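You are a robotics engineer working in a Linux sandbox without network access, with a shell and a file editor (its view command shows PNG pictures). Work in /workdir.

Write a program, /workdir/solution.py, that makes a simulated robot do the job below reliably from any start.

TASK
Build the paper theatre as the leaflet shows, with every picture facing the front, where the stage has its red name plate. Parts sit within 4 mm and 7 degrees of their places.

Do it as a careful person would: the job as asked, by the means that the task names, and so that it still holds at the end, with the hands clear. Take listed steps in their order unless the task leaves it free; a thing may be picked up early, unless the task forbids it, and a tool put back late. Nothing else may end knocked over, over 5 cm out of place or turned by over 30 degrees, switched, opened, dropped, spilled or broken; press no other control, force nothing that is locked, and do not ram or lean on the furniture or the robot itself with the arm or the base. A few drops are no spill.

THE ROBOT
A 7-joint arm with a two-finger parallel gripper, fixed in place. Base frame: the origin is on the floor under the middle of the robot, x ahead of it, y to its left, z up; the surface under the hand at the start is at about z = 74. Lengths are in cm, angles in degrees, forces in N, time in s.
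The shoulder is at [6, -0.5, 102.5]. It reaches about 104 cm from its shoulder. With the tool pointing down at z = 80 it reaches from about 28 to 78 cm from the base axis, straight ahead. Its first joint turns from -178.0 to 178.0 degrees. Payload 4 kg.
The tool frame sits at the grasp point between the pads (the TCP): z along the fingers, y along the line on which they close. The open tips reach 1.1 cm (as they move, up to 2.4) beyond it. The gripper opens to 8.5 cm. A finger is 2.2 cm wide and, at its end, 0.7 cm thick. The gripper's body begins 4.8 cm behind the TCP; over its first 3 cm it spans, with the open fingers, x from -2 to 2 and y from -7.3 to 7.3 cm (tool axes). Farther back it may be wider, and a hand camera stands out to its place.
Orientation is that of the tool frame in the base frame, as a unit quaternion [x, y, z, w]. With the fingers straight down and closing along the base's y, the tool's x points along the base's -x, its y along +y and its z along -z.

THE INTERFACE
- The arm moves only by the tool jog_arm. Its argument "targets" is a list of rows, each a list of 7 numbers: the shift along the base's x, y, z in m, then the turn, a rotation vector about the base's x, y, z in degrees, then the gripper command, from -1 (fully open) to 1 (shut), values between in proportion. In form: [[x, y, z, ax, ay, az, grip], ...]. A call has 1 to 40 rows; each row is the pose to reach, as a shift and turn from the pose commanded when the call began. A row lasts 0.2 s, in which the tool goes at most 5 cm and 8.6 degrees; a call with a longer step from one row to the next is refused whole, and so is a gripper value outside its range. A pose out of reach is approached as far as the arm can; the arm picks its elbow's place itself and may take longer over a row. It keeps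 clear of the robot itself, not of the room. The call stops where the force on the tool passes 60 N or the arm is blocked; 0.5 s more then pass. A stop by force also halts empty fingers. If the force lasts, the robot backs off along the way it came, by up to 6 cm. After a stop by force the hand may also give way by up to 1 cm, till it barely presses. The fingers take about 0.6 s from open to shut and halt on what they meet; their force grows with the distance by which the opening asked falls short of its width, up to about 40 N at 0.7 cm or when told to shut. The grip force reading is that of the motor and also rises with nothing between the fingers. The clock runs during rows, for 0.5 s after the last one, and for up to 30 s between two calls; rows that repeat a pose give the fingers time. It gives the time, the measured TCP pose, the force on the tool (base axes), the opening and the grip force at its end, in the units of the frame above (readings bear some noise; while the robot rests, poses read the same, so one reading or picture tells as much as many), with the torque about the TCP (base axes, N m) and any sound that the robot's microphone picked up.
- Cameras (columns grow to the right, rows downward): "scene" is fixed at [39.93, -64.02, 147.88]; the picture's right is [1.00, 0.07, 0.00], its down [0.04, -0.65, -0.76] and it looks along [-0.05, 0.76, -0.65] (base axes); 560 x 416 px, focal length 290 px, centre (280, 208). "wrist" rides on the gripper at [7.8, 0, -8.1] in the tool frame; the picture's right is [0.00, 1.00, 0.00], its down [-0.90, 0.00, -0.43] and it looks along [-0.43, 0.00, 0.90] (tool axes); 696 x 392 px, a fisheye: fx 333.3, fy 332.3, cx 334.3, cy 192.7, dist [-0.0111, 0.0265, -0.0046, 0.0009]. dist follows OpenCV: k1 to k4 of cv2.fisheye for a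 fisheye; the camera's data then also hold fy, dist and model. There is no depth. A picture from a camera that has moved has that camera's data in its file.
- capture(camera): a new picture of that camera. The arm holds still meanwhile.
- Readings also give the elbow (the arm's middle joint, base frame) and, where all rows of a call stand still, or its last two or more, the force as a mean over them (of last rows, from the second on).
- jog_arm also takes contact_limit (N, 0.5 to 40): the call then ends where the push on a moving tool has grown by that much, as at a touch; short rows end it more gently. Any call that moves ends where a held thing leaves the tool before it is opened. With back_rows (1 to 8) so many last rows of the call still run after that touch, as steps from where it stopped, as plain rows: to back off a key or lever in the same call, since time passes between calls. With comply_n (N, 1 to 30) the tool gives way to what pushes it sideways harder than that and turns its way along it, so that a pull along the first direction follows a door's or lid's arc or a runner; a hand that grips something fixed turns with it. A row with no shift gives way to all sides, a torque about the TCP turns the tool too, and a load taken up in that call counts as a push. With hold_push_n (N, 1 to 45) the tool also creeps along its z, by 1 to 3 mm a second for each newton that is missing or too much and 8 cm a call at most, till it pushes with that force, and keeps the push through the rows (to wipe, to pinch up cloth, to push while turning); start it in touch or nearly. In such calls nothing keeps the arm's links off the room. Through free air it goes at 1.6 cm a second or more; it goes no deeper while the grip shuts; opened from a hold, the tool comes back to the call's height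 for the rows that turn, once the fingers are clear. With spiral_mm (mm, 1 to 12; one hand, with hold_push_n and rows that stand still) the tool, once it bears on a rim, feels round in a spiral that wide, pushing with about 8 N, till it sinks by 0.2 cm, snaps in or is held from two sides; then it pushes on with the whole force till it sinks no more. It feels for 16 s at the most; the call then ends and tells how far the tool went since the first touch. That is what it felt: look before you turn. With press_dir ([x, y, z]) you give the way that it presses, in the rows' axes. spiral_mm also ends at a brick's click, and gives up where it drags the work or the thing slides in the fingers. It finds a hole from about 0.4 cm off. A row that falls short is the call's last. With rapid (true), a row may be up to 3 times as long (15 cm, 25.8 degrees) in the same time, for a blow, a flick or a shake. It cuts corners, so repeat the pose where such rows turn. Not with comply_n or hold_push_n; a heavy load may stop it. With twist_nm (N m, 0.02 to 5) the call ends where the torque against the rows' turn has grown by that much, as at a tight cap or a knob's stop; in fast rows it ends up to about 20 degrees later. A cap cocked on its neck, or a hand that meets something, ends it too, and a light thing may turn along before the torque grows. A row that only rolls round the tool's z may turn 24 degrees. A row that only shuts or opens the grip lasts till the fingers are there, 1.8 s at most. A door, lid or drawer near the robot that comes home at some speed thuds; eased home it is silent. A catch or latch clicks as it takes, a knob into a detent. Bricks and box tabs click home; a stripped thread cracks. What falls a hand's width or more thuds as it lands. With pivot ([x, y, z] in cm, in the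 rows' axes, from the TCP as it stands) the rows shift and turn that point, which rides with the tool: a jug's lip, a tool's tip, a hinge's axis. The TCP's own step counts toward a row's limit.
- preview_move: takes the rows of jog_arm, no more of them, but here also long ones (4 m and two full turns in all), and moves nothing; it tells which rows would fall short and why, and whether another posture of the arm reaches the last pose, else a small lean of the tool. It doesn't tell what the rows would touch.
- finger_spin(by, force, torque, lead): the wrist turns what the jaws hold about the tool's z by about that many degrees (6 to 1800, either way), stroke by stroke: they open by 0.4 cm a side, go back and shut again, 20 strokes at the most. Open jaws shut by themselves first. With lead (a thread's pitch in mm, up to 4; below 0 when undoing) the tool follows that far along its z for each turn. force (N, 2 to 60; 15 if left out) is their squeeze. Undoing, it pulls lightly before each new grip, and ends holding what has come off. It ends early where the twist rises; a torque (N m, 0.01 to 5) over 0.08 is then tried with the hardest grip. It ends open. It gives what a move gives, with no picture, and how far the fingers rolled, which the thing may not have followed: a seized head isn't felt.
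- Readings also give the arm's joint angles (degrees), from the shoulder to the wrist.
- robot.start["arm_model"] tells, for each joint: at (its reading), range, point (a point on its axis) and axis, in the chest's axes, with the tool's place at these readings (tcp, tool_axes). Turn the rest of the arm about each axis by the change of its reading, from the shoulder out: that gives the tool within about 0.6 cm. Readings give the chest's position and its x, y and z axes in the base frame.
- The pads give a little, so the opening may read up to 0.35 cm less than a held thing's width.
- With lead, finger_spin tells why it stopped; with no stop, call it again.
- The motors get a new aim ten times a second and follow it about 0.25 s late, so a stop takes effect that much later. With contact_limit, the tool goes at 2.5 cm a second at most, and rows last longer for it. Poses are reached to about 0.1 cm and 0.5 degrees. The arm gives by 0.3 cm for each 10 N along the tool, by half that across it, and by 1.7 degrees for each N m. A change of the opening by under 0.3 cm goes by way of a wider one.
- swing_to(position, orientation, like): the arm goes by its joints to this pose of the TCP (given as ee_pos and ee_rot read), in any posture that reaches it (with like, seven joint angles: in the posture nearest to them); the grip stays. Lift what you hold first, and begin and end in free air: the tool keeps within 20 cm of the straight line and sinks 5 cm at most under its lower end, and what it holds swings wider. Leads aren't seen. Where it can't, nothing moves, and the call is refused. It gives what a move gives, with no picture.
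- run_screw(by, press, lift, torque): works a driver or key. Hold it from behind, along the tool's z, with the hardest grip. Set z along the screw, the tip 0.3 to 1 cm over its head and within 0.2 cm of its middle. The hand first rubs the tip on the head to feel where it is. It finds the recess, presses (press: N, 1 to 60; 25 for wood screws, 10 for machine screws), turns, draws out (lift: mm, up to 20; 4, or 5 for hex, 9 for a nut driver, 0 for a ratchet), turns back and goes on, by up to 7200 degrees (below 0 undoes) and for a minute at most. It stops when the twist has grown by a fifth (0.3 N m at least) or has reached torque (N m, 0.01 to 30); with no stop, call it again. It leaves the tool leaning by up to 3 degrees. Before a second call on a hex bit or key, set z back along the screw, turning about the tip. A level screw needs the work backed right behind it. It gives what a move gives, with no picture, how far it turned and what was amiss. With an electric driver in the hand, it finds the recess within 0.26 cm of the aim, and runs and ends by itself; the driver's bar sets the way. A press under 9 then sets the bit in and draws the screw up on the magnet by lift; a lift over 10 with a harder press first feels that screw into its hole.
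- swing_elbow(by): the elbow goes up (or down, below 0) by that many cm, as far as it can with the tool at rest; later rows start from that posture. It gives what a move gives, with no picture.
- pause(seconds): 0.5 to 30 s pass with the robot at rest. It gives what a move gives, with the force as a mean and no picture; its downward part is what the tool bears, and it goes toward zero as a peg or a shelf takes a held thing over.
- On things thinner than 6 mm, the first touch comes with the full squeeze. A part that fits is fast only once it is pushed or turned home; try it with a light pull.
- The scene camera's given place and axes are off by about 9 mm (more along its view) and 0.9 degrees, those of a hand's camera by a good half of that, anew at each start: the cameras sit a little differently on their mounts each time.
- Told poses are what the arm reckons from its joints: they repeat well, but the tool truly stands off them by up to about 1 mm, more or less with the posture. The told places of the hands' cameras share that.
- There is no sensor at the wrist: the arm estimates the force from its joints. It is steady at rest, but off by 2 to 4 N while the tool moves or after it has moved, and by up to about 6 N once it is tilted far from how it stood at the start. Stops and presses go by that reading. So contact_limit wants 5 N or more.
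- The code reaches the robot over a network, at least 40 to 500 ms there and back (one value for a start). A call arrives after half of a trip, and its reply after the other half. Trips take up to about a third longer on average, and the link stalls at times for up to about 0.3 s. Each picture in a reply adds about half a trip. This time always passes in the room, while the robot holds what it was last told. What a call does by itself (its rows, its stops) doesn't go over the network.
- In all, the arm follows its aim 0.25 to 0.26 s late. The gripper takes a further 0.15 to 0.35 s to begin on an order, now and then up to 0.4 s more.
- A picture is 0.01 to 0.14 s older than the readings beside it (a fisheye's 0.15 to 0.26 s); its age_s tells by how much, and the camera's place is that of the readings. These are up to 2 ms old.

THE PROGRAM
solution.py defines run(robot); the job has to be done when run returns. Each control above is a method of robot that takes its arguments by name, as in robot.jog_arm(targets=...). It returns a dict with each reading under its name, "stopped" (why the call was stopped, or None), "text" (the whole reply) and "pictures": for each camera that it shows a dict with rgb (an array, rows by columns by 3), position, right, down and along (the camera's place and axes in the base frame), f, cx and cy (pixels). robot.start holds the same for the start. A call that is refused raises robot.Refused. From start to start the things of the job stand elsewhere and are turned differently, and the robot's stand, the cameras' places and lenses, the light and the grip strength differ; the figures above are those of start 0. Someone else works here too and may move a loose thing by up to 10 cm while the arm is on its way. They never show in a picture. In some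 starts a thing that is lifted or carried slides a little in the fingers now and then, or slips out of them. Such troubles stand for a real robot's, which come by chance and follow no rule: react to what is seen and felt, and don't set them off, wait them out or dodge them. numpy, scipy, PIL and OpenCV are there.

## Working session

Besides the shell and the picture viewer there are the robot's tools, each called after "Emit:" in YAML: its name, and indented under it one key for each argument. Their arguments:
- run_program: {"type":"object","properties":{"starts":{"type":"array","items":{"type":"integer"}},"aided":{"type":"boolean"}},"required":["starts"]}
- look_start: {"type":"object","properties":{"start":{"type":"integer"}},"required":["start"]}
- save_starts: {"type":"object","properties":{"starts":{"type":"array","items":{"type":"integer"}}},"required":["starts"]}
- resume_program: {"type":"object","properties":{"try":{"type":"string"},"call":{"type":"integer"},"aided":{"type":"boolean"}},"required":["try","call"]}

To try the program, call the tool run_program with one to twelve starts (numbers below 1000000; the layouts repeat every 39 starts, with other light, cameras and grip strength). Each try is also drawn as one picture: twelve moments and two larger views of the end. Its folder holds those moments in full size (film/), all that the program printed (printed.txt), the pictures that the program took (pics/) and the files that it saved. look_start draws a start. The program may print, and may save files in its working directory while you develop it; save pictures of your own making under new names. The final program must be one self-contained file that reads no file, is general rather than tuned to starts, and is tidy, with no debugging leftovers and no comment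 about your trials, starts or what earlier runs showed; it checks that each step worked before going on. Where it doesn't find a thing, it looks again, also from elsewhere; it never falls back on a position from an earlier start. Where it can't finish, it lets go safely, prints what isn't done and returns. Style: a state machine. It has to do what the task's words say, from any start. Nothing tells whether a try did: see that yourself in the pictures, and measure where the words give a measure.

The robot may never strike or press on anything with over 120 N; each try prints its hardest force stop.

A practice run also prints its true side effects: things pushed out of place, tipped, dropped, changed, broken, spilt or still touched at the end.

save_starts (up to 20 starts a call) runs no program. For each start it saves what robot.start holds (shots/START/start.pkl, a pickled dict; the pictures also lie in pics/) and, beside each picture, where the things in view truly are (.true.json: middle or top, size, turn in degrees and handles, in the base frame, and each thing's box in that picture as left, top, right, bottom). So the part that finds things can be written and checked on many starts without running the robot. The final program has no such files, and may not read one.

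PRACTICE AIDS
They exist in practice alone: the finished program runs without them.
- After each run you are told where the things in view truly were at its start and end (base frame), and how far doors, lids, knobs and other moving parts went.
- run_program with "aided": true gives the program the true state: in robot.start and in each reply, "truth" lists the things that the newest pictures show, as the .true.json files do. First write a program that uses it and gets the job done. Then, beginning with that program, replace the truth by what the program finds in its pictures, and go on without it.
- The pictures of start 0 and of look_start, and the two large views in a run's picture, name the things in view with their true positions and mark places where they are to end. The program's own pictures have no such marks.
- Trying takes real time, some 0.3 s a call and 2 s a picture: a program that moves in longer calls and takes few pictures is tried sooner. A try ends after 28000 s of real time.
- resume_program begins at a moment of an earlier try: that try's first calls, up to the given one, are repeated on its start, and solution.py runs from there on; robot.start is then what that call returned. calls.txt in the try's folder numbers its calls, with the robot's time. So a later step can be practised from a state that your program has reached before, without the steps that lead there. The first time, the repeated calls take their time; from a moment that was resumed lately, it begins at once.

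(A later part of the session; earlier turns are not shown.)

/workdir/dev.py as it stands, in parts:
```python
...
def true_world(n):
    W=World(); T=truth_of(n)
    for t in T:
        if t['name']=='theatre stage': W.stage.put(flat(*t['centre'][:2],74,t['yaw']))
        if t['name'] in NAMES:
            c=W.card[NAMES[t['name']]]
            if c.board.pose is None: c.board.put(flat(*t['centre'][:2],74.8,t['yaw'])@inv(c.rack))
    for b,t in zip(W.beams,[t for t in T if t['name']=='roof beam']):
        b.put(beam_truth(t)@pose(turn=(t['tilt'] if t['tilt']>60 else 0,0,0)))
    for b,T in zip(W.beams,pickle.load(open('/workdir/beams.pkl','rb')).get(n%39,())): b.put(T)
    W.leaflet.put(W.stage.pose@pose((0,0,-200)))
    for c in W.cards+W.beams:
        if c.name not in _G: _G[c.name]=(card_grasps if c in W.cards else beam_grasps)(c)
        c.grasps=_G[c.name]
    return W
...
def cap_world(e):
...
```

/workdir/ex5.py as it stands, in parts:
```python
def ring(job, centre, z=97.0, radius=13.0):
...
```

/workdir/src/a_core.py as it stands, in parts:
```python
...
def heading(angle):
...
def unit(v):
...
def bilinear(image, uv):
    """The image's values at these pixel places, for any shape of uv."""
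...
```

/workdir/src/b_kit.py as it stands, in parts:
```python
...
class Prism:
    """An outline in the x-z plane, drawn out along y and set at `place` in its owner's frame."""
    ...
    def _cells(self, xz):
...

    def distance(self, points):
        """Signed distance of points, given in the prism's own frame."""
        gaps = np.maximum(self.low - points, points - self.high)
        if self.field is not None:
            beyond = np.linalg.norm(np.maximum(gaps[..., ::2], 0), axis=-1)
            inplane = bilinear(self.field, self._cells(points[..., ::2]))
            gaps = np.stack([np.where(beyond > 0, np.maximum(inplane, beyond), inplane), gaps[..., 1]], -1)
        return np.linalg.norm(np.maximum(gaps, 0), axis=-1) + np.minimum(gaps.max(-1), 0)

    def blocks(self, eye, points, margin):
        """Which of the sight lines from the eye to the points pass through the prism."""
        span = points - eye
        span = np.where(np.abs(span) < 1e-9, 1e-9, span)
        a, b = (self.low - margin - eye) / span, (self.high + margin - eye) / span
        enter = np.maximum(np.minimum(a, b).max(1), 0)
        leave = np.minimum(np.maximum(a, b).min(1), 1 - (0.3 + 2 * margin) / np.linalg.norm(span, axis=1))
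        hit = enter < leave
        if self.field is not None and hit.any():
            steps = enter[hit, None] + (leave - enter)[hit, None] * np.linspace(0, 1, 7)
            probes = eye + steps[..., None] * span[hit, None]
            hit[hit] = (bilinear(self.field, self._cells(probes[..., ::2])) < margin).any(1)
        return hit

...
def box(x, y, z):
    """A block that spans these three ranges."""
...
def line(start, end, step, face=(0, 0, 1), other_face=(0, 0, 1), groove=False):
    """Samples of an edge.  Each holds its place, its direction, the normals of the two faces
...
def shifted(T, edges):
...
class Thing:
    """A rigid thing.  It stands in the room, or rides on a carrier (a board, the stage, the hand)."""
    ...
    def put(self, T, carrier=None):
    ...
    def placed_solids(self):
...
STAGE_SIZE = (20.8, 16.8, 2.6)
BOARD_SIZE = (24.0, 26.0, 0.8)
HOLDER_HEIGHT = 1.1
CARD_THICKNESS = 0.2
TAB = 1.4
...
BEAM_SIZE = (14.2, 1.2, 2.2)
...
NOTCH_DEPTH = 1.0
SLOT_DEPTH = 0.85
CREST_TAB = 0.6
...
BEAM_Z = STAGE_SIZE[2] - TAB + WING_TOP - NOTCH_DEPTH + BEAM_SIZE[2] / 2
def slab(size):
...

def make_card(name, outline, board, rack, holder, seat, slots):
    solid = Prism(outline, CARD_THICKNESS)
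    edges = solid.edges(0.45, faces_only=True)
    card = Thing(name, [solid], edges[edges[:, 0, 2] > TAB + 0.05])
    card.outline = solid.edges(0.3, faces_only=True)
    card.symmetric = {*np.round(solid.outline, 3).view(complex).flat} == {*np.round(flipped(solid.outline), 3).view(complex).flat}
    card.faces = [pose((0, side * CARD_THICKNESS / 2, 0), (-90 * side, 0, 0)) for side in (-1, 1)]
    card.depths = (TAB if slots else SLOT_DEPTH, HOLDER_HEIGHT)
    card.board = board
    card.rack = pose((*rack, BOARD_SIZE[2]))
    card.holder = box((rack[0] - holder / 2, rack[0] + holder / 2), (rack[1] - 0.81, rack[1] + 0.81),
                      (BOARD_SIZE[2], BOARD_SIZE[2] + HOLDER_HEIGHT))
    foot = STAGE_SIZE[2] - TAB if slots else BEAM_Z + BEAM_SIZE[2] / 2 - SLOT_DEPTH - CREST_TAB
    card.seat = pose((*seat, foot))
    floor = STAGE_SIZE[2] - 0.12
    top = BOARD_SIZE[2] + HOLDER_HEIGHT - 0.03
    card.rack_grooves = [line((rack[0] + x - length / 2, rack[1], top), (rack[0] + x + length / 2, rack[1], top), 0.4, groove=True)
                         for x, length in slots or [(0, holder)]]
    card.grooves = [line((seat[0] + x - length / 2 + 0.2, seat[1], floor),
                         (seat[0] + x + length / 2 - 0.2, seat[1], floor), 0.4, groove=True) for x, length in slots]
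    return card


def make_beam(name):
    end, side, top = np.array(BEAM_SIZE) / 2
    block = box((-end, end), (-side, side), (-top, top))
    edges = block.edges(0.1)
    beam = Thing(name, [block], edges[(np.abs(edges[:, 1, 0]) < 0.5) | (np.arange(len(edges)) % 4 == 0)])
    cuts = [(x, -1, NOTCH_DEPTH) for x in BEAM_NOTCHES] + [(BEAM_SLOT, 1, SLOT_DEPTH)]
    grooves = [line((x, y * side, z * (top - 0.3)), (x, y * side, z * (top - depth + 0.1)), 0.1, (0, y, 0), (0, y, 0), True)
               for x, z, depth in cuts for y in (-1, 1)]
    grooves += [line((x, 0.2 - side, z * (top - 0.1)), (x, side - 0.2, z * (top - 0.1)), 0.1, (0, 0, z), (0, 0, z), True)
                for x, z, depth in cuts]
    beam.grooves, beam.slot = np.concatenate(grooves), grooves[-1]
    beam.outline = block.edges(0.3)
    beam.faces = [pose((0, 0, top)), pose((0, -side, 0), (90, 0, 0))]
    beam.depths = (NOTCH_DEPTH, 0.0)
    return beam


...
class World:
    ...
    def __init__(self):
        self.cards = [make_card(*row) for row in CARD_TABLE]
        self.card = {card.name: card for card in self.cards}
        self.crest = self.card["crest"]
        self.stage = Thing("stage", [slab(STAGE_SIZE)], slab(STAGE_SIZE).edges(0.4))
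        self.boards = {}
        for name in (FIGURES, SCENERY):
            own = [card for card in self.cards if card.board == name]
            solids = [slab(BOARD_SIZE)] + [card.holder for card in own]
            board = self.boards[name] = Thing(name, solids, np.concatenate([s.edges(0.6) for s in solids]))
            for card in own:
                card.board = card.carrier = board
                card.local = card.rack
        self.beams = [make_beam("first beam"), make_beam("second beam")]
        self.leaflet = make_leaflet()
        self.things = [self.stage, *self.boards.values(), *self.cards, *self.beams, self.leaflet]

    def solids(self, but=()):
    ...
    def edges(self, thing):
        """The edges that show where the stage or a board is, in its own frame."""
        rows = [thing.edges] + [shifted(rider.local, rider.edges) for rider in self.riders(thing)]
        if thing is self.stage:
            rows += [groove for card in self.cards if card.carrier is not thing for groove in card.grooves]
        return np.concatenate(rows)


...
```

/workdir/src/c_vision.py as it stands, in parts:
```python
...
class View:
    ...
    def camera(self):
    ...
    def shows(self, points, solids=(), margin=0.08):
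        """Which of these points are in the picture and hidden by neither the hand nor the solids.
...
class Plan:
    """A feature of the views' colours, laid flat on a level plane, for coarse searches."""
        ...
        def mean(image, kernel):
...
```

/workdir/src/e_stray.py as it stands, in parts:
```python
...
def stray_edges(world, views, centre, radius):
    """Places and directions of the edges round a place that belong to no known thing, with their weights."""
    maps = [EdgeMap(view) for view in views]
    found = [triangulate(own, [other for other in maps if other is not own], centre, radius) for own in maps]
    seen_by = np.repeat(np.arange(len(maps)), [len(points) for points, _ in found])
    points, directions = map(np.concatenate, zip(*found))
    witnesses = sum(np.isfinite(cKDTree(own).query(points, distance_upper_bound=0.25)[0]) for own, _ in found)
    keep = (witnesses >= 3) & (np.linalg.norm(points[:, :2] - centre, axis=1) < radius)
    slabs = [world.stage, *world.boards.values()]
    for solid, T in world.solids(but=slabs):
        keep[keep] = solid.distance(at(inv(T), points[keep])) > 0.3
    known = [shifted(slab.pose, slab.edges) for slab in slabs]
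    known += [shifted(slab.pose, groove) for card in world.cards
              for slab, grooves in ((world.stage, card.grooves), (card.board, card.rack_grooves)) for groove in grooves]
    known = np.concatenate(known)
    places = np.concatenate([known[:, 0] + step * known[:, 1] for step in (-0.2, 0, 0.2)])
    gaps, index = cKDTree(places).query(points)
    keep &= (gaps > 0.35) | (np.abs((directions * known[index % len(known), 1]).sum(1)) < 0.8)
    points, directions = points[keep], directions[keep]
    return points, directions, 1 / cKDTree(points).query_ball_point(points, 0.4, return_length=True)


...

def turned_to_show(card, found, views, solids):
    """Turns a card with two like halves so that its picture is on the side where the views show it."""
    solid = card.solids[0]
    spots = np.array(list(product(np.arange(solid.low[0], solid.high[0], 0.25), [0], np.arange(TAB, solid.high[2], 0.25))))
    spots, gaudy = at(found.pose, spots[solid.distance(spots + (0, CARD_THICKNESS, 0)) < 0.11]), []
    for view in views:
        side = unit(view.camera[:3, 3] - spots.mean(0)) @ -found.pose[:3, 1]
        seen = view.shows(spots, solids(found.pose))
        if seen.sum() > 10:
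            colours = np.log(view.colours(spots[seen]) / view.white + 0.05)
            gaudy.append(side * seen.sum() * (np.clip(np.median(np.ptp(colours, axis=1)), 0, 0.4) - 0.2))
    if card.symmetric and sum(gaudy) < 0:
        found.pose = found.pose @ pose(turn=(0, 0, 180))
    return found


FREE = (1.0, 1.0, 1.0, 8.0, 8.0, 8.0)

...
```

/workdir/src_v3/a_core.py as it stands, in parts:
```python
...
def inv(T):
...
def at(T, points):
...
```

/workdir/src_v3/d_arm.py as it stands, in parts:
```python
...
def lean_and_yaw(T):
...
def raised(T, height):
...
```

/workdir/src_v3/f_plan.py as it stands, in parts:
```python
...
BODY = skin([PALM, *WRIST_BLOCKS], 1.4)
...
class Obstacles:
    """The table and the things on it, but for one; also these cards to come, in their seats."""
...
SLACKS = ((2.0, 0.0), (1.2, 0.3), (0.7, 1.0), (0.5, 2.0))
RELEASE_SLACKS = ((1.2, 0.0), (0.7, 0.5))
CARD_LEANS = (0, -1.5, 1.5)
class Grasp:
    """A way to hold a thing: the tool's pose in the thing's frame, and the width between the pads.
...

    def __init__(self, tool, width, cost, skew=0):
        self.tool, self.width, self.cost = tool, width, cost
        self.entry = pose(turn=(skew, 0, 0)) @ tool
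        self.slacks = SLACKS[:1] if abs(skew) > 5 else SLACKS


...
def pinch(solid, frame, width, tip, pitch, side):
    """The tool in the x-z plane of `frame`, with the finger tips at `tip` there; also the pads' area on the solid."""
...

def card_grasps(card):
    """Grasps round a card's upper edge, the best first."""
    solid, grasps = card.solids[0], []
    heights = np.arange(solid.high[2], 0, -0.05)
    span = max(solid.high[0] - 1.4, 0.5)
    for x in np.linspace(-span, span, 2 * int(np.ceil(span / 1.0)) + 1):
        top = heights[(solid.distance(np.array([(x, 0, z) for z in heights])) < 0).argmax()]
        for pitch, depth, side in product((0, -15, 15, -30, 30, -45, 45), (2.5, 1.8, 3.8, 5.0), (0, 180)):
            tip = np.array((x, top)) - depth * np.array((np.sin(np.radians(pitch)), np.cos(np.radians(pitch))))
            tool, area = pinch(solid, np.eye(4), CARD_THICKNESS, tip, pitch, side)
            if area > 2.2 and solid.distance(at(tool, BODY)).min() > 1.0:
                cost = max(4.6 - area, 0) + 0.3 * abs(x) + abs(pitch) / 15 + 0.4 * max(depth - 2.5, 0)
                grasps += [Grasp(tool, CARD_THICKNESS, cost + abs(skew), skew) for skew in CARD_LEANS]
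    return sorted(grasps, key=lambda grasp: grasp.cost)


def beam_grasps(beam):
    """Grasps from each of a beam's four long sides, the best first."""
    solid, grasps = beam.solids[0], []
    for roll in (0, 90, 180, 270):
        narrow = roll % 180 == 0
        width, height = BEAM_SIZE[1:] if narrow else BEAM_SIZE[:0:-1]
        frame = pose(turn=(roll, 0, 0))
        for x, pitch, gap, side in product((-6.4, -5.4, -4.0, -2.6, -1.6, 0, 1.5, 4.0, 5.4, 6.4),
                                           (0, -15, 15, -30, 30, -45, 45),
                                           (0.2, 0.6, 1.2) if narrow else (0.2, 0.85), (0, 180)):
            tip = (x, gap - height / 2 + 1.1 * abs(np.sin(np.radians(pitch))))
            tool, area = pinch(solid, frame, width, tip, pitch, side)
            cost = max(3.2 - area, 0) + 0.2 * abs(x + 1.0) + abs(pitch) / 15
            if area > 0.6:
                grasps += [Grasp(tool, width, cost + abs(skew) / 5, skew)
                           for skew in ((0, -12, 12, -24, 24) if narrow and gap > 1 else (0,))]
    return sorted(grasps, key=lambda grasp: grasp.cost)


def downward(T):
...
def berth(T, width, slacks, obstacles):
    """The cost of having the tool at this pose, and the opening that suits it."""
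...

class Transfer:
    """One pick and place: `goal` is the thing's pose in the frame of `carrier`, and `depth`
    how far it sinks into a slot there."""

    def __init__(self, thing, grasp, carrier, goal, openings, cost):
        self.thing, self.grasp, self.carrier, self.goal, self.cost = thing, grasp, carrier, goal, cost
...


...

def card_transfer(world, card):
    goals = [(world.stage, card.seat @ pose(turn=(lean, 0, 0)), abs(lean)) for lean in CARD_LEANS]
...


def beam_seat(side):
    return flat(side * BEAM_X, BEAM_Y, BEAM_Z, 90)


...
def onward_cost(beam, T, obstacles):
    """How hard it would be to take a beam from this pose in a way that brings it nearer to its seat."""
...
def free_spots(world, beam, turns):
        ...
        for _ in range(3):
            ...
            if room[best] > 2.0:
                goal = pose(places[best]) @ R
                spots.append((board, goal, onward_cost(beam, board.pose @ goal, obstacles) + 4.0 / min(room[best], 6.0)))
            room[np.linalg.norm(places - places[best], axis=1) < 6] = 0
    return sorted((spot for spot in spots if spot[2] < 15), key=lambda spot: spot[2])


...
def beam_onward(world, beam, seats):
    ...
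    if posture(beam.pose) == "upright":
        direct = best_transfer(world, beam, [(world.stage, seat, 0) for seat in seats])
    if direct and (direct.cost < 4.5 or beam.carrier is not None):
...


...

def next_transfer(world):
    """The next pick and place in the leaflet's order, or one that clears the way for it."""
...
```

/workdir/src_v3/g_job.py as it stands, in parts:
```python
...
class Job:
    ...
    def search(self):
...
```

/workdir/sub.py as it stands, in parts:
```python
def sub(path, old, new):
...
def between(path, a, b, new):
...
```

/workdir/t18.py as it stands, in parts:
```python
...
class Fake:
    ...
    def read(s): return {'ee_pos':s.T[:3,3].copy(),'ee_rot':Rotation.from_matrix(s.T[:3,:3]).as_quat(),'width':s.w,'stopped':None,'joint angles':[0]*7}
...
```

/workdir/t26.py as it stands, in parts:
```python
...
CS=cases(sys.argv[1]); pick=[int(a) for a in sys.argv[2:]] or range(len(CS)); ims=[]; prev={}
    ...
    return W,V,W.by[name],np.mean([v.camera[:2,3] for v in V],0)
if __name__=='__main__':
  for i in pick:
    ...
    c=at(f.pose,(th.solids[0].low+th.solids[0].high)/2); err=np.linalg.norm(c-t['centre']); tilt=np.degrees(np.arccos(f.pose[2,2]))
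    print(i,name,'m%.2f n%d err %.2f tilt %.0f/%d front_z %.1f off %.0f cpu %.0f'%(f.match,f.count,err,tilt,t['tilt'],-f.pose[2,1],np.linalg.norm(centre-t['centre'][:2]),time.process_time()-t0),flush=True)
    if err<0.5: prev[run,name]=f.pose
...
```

```bash
cd /workdir && export OMP_NUM_THREADS=1 OPENBLAS_NUM_THREADS=1
python3 - <<'E'
from sub import *
between('src/e_stray.py','def turned_to_show','FREE =','''def turned_to_show(card, found, views, solids):
    """Turns a card with two like halves so that its picture, and not its plain back, is where the views show it."""
    spots, sign = at(found.pose, card.spots), 0
    for view in views:
        side = unit(view.camera[:3, 3] - spots.mean(0)) @ -found.pose[:3, 1]
        seen = view.shows(spots, solids(found.pose))
        if seen.sum() > 10:
            colours = np.log(view.colours(spots[seen]) / view.white + 0.05)
            hues = colours - colours.mean(1, keepdims=True)
            variety = np.linalg.norm(hues - np.median(hues, 0), axis=1).mean()
            sign += side ** 3 * seen.sum() * (min(variety, 0.08) - 0.045)
    if card.symmetric and sign < 0:
        found.pose = found.pose @ pose(turn=(0, 0, 180))
    return found


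''')
between('src/b_kit.py','def make_card','def make_beam','''class Slot:
    """A slot that holds a card upright.  `floor` is the pose of the middle of its floor on its carrier."""

    def __init__(self, x, y, top, length, depth):
        self.floor, self.length, self.depth = pose((x, y, top - depth)), length + 0.1, depth
        self.groove = line((x - length / 2 + 0.2, y, top - 0.12), (x + length / 2 - 0.2, y, top - 0.12), 0.4, groove=True)


def make_card(name, outline, board, rack, holder, seat, tabs):
    solid = Prism(outline, CARD_THICKNESS)
    edges = solid.edges(0.45, faces_only=True)
    card = Thing(name, [solid], edges[edges[:, 0, 2] > TAB + 0.05])
    card.outline = solid.edges(0.3, faces_only=True)
    card.faces = [pose((0, side * CARD_THICKNESS / 2, 0), (-90 * side, 0, 0)) for side in (-1, 1)]
    card.symmetric = np.allclose(sorted(solid.outline[:, 0]), sorted(-solid.outline[:, 0]))
    grid = np.array(list(product(np.arange(-10, 10, 0.25), [0], np.arange(0, 13, 0.25))))
    card.spots = grid[solid.inplane(grid) < -0.2]
    card.board = board
    card.rack = pose((*rack, BOARD_SIZE[2]))
    card.holder = box((rack[0] - holder / 2, rack[0] + holder / 2), (rack[1] - 0.81, rack[1] + 0.81),
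                      (BOARD_SIZE[2], BOARD_SIZE[2] + HOLDER_HEIGHT))
    card.rack_slots = [Slot(rack[0] + x, rack[1], BOARD_SIZE[2] + HOLDER_HEIGHT, length, HOLDER_HEIGHT)
                       for x, length in tabs or [(0, holder)]]
    card.seat_slots = [Slot(seat[0] + x, seat[1], STAGE_SIZE[2], length, TAB) for x, length in tabs]
    card.seat = pose((*seat, STAGE_SIZE[2] - TAB if tabs else BEAM_Z + BEAM_SIZE[2] / 2 - SLOT_DEPTH - CREST_TAB))
    card.seat_depth = TAB if tabs else SLOT_DEPTH
    return card


''')
sub('src/b_kit.py','    beam.depths = (NOTCH_DEPTH, 0.0)\n','')
sub('src/b_kit.py','rows += [groove for card in self.cards if card.carrier is not thing for groove in card.grooves]','rows += [slot.groove for card in self.cards if card.carrier is not thing for slot in card.seat_slots]')
sub('src/b_kit.py','''    def distance(self, points):''','''    def inplane(self, points):
        """Signed distance of points from the outline, seen along y."""
        return bilinear(self.field, self._cells(points[..., ::2]))

    def distance(self, points):''')
sub('src/b_kit.py','inplane = bilinear(self.field, self._cells(points[..., ::2]))\n','inplane = self.inplane(points)\n')
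sub('src/b_kit.py','(bilinear(self.field, self._cells(probes[..., ::2])) < margin)','(self.inplane(probes) < margin)')
sub('src/b_kit.py','''        self.things = [self.stage, *self.boards.values(), *self.cards, *self.beams, self.leaflet]
''','''        self.table = Thing("table", [], None)
        self.table.put(np.eye(4))
        self.slabs, self.parts = [self.stage, *self.boards.values()], self.cards + self.beams
        self.things = [*self.slabs, *self.parts, self.leaflet]

    def slots(self):
        """Every slot, with its carrier and the card that it is meant for."""
        return [(slot, carrier, card) for card in self.cards
                for carrier, slots in ((self.stage, card.seat_slots), (card.board, card.rack_slots)) for slot in slots]
''')
between('src/e_stray.py','    slabs = [world.stage','    places = np','''    for solid, T in world.solids(but=world.slabs):
        keep[keep] = solid.distance(at(inv(T), points[keep])) > 0.3
    known = np.concatenate([shifted(slab.pose, slab.edges) for slab in world.slabs]
                           + [shifted(carrier.pose, slot.groove) for slot, carrier, _ in world.slots()])
''')
sub('src/e_stray.py','    seen_by = np.repeat(np.arange(len(maps)), [len(points) for points, _ in found])\n','')
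# planner: goals become objects
sub('src/f_plan.py','''    def __init__(self, tool, width, cost, skew=0):
        self.tool, self.width, self.cost = tool, width, cost''','''    def __init__(self, tool, width, cost, skew=0, on_rim=False):
        self.tool, self.width, self.cost, self.on_rim = tool, width, cost, on_rim''')
sub('src/f_plan.py','self.slacks = SLACKS[:1] if abs(skew) > 5 else SLACKS','self.slacks = SLACKS[:1] if abs(skew) > 5 else SLACKS[:3] if on_rim else SLACKS')
between('src/f_plan.py','def card_grasps','def beam_grasps','''def face_grasps(card, turns=(0,), skews=CARD_LEANS):
    """Grasps on a card's faces, round the edge that is uppermost when it is turned so in its plane; the best first."""
    solid, grasps = card.solids[0], []
    for turn in turns:
        frame = pose(turn=(0, turn, 0))
        corners, centre = at(inv(frame), solid.corners), at(inv(frame), card.spots.mean(0))
        low, high = corners.min(0), corners.max(0)
        heights = np.arange(high[2], low[2], -0.05)
        span = max((high[0] - low[0]) / 2 - 1.4, 0.5)
        for x in (low[0] + high[0]) / 2 + np.linspace(-span, span, 2 * int(np.ceil(span)) + 1):
            top = heights[(solid.distance(at(frame, [(x, 0, z) for z in heights])) < 0).argmax()]
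            for pitch, depth, side in product((0, -15, 15, -30, 30, -45, 45), (3.2, 2.5, 1.8, 4.0, 5.0), (0, 180)):
                tip = np.array((x, top)) - depth * heading(90 - pitch)
                tool, area = pinch(solid, frame, CARD_THICKNESS, tip, pitch, side)
                if area > 2.2 and solid.distance(at(tool, BODY)).min() > 1.0:
                    cost = max(4.6 - area, 0) + 0.3 * abs(x - centre[0]) + abs(pitch) / 15 + 0.4 * abs(depth - 3.2)
                    grasps += [Grasp(tool, CARD_THICKNESS, cost + min(abs(skew), 1.5 + abs(skew) / 10), skew) for skew in skews]
    return sorted(grasps, key=lambda grasp: grasp.cost)


''')
between('src/f_plan.py','class Transfer','def beam_seat','''class Goal:
    """A pose for a thing in the frame of a carrier, how far it sinks into a slot there, and what it costs."""

    def __init__(self, carrier, local, depth=0.0, cost=0.0, final=False):
        self.carrier, self.local, self.depth, self.cost, self.final = carrier, local, depth, cost, final

    @property
    def pose(self):
        return self.carrier.pose @ self.local


class Transfer:
    """One pick and place."""

    def __init__(self, thing, grasp, goal, openings, cost):
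        self.thing, self.grasp, self.goal, self.cost = thing, grasp, goal, cost
        self.pick_opening, self.release_opening = openings


def best_transfer(world, thing, goals):
    """The easiest way to bring a thing to one of the goals, if there is one."""
    obstacles, best, limit = Obstacles(world, thing), None, 50.0
    goals = sorted(goals, key=lambda goal: goal.cost)
    start, ends = thing.pose, [goal.pose for goal in goals]
    for grasp in thing.grasps if goals else ():
        if grasp.cost + goals[0].cost >= limit:
            break
        if not downward(start @ grasp.entry) or not any(downward(end @ grasp.tool) for end in ends):
            continue
        pick, pick_opening = berth(start @ grasp.entry, grasp.width, grasp.slacks, obstacles)
        for goal, end in zip(goals, ends):
            if grasp.cost + pick + goal.cost < limit:
                place, release_opening = berth(end @ grasp.tool, grasp.width, RELEASE_SLACKS, obstacles)
                if grasp.cost + pick + goal.cost + place < limit:
                    limit = grasp.cost + pick + goal.cost + place
                    best = Transfer(thing, grasp, goal, (pick_opening, release_opening), limit)
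    return best


def card_seats(world, card):
    return [Goal(world.stage, card.seat @ pose(turn=(lean, 0, 0)), card.seat_depth, abs(lean), True) for lean in CARD_LEANS]


''')
sub('src/f_plan.py','''                goal = pose(places[best]) @ R
                spots.append((board, goal, onward_cost(beam, board.pose @ goal, obstacles) + 4.0 / min(room[best], 6.0)))''','''                spot = Goal(board, pose(places[best]) @ R)
                spot.cost = onward_cost(beam, spot.pose, obstacles) + 4.0 / min(room[best], 6.0)
                spots.append(spot)''')
sub('src/f_plan.py','return sorted((spot for spot in spots if spot[2] < 15), key=lambda spot: spot[2])','return [spot for spot in spots if spot.cost < 15]')
sub('src/f_plan.py','[(world.stage, seat, 0) for seat in seats]','[Goal(world.stage, seat, NOTCH_DEPTH, final=True) for seat in seats]')
s=open('src/f_plan.py').read(); i=s.index('def next_transfer'); tail=s[i:]; open('src/f_plan.py','w').write(s[:i].rstrip()+'\n')
tail=tail.replace('card_transfer(world, card)','card_onward(world, card)')
open('src/f_stray.py','w').write('''

# ------------------------------------------------------------------ planning for a card that has fallen

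REGRIP = 6.0


def runs(row):
    """The start and end of each stretch of True in a row."""
    return np.flatnonzero(np.diff(row, prepend=False, append=False)).reshape(-1, 2)


def rim_grasps(card):
    """Grasps across a card, from rim to rim, with the finger tips level with its far face or beyond it."""
    solid, grasps, cell = card.solids[0], [], 0.05
    ticks = np.arange(-14, 14, cell)
    grid = np.stack(np.meshgrid(ticks, ticks, [0], indexing="ij"), -1)[:, :, 0]
    for face, turn, pitch, beyond in product(card.faces, (0, 90), (0, -15, 15, -30, 30, -45, 45, -55, 55), (0, 0.5, 1.1)):
        frame = face @ pose(turn=(0, 0, turn))
        material, centre = solid.inplane(at(frame, grid)) < 0, at(inv(frame), card.spots.mean(0))
        height = 1.1 * abs(np.sin(np.radians(pitch))) - CARD_THICKNESS - beyond
        on_pad = at(inv(pose((0, 0, height), (0, pitch, 0))), grid[:, 0] * (1, 0, 0) - (0, 0, 0.05))
        touching = np.flatnonzero((np.abs(on_pad[:, 0]) < 1.1) & (on_pad[:, 2] > 0))
        half, middle = len(touching) // 2, ticks[touching].mean()
        for row in range(40, len(ticks) - 40, 6):
            before, here, after = (runs(material[i - half:i + half + 1].any(0)) for i in (row - 5, row, row + 5))
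            if not len(before) == len(here) == len(after) or (here[1:, 0] - here[:-1, 1] < 2.5 / cell).any():
                continue
            for ends, slant in zip(ticks[here], cell * np.maximum(abs(before - here), abs(after - here)).max(1)):
                width = ends[1] - ends[0]
                if 1.5 < width < 7.0 and slant < 0.21:
                    cost = (1.5 + 10 * slant + 0.3 / (half * cell + 0.1) + abs(pitch) / 45
                            + 0.1 * np.hypot(ticks[row] - centre[0], ends.mean() - centre[1]))
                    centred = frame @ pose((0, ends.mean(), 0))
                    grasps += [Grasp(pinch(solid, centred, width, (ticks[row] - middle, height), pitch, side)[0], width, cost,
                                     on_rim=True) for side in (0, 180)]
    return grasps


@cache
def stray_grasps(card):
    grasps = face_grasps(card, (0, 90, 180, 270), (*CARD_LEANS, -12, 12, -24, 24)) + rim_grasps(card)
    return sorted(grasps, key=lambda grasp: grasp.cost)


def stands(world, card):
    """Goals with a card upright or on its side in an empty slot.  The stage's slots have wider mouths."""
    obstacles, goals = world.solids(but=[card]), []
    for (slot, carrier, owner), turn, facing in product(world.slots(), (0, 90, -90), (0, 180)):
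        R = pose(turn=(0, 0, facing)) @ pose(turn=(0, turn, 0))
        outline = at(R, card.outline[:, 0])
        sunk = outline[:, 2] < outline[:, 2].min() + slot.depth - 0.05
        left, right = outline[sunk, 0].min(), outline[sunk, 0].max()
        if owner.carrier is not carrier and right - left < slot.length - (0.3 if turn else 0):
            goal = Goal(carrier, slot.floor @ pose((-(left + right) / 2, 0, -outline[:, 2].min())) @ R, slot.depth)
            goal.cost = (0.0 if carrier is world.stage else 3.0) + (2.0 if turn else 0.0)
            above = at(goal.pose, card.outline[outline[:, 2] > outline[:, 2].min() + slot.depth + 0.7, 0])
            if all(solid.distance(at(inv(T), above)).min() > 0.6 for solid, T in obstacles):
                goals.append(goal)
    return goals


def flat_spots(world, card):
    """Goals with a card lying flat on the stage, a board or empty holders, far from all that stands."""
    cell, low = 0.25, Plan.LOW
    size = tuple(((Plan.HIGH - low) / cell).astype(int)[::-1])
    ground, free = np.zeros(size, np.float32), np.ones(size, np.uint8)
    for thing in world.things:
        for solid, T in thing.placed_solids() if thing is not card and thing.pose is not None else ():
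            corners = at(T, solid.corners)
            hull = cv2.convexHull(((corners[:, :2] - low) / cell).astype(np.int32))
            cv2.fillConvexPoly(*((ground, hull, corners[:, 2].max()) if thing in world.slabs else (free, hull, 0)))
    room, bumps = cv2.distanceTransform(free, cv2.DIST_L2, 5) * cell, cv2.dilate(ground, np.ones((5, 5), np.uint8))
    places = low + cell * np.argwhere(ground[::4, ::4].T) * 4
    ways, goals = np.array([heading(angle) for angle in range(0, 360, 45)]), []
    for yaw in range(0, 360, 30):
        R = pose(turn=(0, 0, yaw)) @ pose(turn=(-90 * np.sign(-card.pose[2, 1] or 1), 0, 0)) @ pose(-card.spots.mean(0))
        spots = at(R, card.spots[::1 + len(card.spots) // 150])[:, :2]
        column, row = ((places[:, None] + spots - low) / cell).astype(int).clip(0, np.array(size[::-1]) - 1).T
        top = bumps[row, column].max(0)
        borne = ground[row, column] > top - 0.05
        steady = np.where(borne[..., None], (spots @ ways.T)[:, None], 0).max(0).min(1) > 0.8
        space = np.minimum(room[row, column].min(0), 9.0) * steady + 0.01 * borne.mean(0)
        for _ in range(3):
            best = space.argmax()
            if space[best] > 1.5:
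                goals.append(Goal(world.table, pose((*places[best], top[best] + CARD_THICKNESS / 2)) @ R, cost=1.0))
            space[np.linalg.norm(places - places[best], axis=1) < 7] = 0
    return goals


def stray_onward(world, card):
    """The next step toward having a fallen card in its seat: there at once, or to where it can be taken better."""
    obstacles, seat = Obstacles(world, card), world.stage.pose @ card.seat
    card.grasps = stray_grasps(card)
    direct = best_transfer(world, card, card_seats(world, card))
    if direct and direct.cost < 2.5 * REGRIP:
        return direct
    pointing = np.array([grasp.tool[:3, 2] for grasp in card.grasps])
    steps = np.where(pointing[:, 2] < -0.6, 0, np.where(np.abs(pointing[:, 0]) > 0.6, 2, 4)) * REGRIP
    least = np.array([grasp.cost for grasp in card.grasps]) + steps

    @cache
    def seating(i):
        grasp = card.grasps[i]
        return 0 if steps[i] else min(berth(seat @ grasp.tool, grasp.width, RELEASE_SLACKS, obstacles)[0], 2 * REGRIP)

    def onward(T):
        best = np.inf
        for i in [i for i in np.argsort(least) if T[2, :3] @ pointing[i] < -0.6][:250]:
            grasp = card.grasps[i]
            if least[i] < best and least[i] + seating(i) < best:
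                best = min(best, least[i] + seating(i) + berth(T @ grasp.entry, grasp.width, grasp.slacks, obstacles)[0])
        return best

    goals = []
    for goal in stands(world, card) + flat_spots(world, card):
        goal.cost += REGRIP + onward(goal.pose)
        goals += [Goal(goal.carrier, raised(goal.local, drop), goal.depth, goal.cost + drop)
                  for drop in ((0, 0.5) if goal.depth else (0, 0.5, 1.1))]
    indirect = best_transfer(world, card, goals)
    return min(filter(None, (direct, indirect)), key=lambda transfer: transfer.cost, default=None)


def card_onward(world, card):
    if card.carrier is not card.board:
        return stray_onward(world, card)
    return best_transfer(world, card, card_seats(world, card))


# ------------------------------------------------------------------ the order of the steps


'''+tail)
sub('dev.py','card_grasps if','face_grasps if')
E
cat > t28.py <<'E'
from t26 import *
def say(W,tr):
    if not tr: return 'NONE'
    g=tr.grasp; G=tr.goal; tip=at(g.tool,(0,0,2.3)); lean=lambda T:np.linalg.norm(lean_and_yaw(T)[0])
    kind='seat' if G.final else 'flat' if not G.depth else ('up' if G.pose[2,2]>.9 else 'side')+'@'+G.carrier.name[:5]
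    return '[%s c%.0f %s w%.1f tip(%.1f %.1f %.1f) lean %.0f>%.0f op+%.1f]'%(kind,tr.cost,'rim' if g.on_rim else 'face',g.width,*tip,lean(tr.thing.pose@g.entry),lean(G.pose@g.tool),tr.pick_opening-g.width)
def chain(W,th):
    out=[]
    for k in range(4):
        tr=stray_onward(W,th); out.append(say(W,tr))
        if not tr or tr.goal.final: break
        th.put(tr.goal.pose)
    return ' '.join(out)
if __name__=='__main__':
  for i in pick:
    run,name,caps,t=CS[i]
    if (run,name) not in prev or 'beam' in name: continue
    W=cap_world(caps[0]); th=W.by[name]; th.put(prev[run,name]); t0=time.process_time()
    print(i,name,chain(W,th),'cpu %.0f'%(time.process_time()-t0),flush=True)
E
(timeout 200 python3 t26.py '017_*' 7 0 17 6; timeout 370 python3 t28.py '017_*')
```

```text
7 footlights m0.84 n756 err 0.13 tilt 90/90 front_z -1.0 off 2 cpu 21
0 flower urn m0.62 n432 err 0.15 tilt 89/90 front_z -1.0 off 3 cpu 23
17 armchair m0.75 n360 err 0.18 tilt 90/90 front_z -1.0 off 3 cpu 20
6 crest m0.72 n846 err 0.17 tilt 90/90 front_z -1.0 off 2 cpu 32
0 flower urn [flat c25 rim w6.4 tip(0.9 -0.7 3.1) lean 5>0 op+2.0] [flat c24 rim w6.4 tip(0.6 -0.7 3.1) lean 0>0 op+2.0] [flat c24 rim w6.4 tip(0.6 -0.7 3.1) lean 0>0 op+2.0] [flat c24 rim w6.4 tip(0.6 -0.7 3.1) lean 0>0 op+2.0] cpu 63
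1 left tree [flat c31 rim w3.3 tip(-0.0 -0.1 1.1) lean 22>15 op+1.2] [up@figur c14 rim w5.2 tip(0.3 0.1 10.1) lean 45>45 op+2.0] [seat c0 face w0.2 tip(-0.2 0.0 10.0) lean 0>0 op+2.0] cpu 24
3 arch [flat c25 rim w2.2 tip(0.0 -0.1 11.7) lean 1>0 op+2.0] [flat c25 rim w2.2 tip(0.0 -0.1 11.7) lean 0>0 op+2.0] [flat c25 rim w2.2 tip(0.0 -0.1 11.7) lean 0>0 op+2.0] [flat c25 rim w2.2 tip(0.0 -0.1 11.7) lean 0>0 op+2.0] cpu 40
6 crest [side@scene c17 rim w4.9 tip(3.1 -0.6 2.4) lean 52>45 op+2.0] [seat c3 face w0.2 tip(2.2 -0.0 2.6) lean 45>45 op+2.0] cpu 18
7 footlights [side@stage c21 rim w3.8 tip(0.9 -0.5 1.8) lean 35>45 op+2.0] [seat c10 face w0.2 tip(-1.2 -0.0 2.5) lean 45>45 op+2.0] cpu 16
8 right tree [seat c3 rim w3.0 tip(0.7 -0.3 5.4) lean 7>35 op+2.0] cpu 4
9 fountain [seat c3 face w0.2 tip(-0.2 -0.0 3.7) lean 53>15 op+2.0] cpu 3
11 flower urn [seat c7 rim w2.6 tip(-0.0 -0.7 2.5) lean 30>45 op+2.0] cpu 3
12 footlights NONE cpu 16
13 right tree [seat c0 face w0.2 tip(0.2 -0.0 10.0) lean 13>0 op+2.0] cpu 3
15 fountain [seat c6 face w0.2 tip(-0.6 -0.0 4.6) lean 44>30 op+2.0] cpu 3
16 armchair [seat c7 face w0.2 tip(-0.0 0.0 3.3) lean 6>0 op+2.0] cpu 4
17 armchair [flat c28 rim w4.2 tip(-0.0 -0.3 3.9) lean 3>0 op+2.0] [flat c24 rim w6.5 tip(-0.6 -0.7 3.2) lean 0>0 op+2.0] [flat c24 rim w6.5 tip(-0.6 -0.7 3.2) lean 0>0 op+2.0] [flat c24 rim w6.5 tip(-0.6 -0.7 3.2) lean 0>0 op+2.0] cpu 44
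```

```bash
cd /workdir && ls -la src src_v3 && wc -l src/*.py
```

```text
src:
total 124
drwxr-xr-x  2 agent agent  4096 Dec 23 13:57 .
drwxr-xr-x 12 agent agent  4096 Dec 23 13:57 ..
-rw-r--r--  1 agent agent  1799 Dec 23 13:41 a_core.py
-rw-r--r--  1 agent agent 17004 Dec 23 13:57 b_kit.py
-rw-r--r--  1 agent agent 15930 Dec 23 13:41 c_vision.py
-rw-r--r--  1 agent agent  7855 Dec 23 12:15 d_arm.py
-rw-r--r--  1 agent agent  9820 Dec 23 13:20 e_find.py
-rw-r--r--  1 agent agent  8700 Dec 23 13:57 e_stray.py
-rw-r--r--  1 agent agent 11811 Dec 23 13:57 f_plan.py
-rw-r--r--  1 agent agent  8259 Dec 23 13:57 f_stray.py
-rw-r--r--  1 agent agent 16456 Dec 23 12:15 g_job.py

src_v3:
total 100
drwxr-xr-x  2 agent agent  4096 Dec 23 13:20 .
drwxr-xr-x 12 agent agent  4096 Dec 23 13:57 ..
-rw-r--r--  1 agent agent  1765 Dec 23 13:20 a_core.py
-rw-r--r--  1 agent agent 15751 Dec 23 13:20 b_kit.py
-rw-r--r--  1 agent agent 15413 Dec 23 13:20 c_vision.py
-rw-r--r--  1 agent agent  7855 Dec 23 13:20 d_arm.py
-rw-r--r--  1 agent agent  9558 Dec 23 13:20 e_find.py
-rw-r--r--  1 agent agent 12339 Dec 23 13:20 f_plan.py
-rw-r--r--  1 agent agent 16456 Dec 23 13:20 g_job.py
   65 src/a_core.py
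  347 src/b_kit.py
  290 src/c_vision.py
  189 src/d_arm.py
  178 src/e_find.py
  148 src/e_stray.py
  245 src/f_plan.py
  147 src/f_stray.py
  381 src/g_job.py
 1990 total
```

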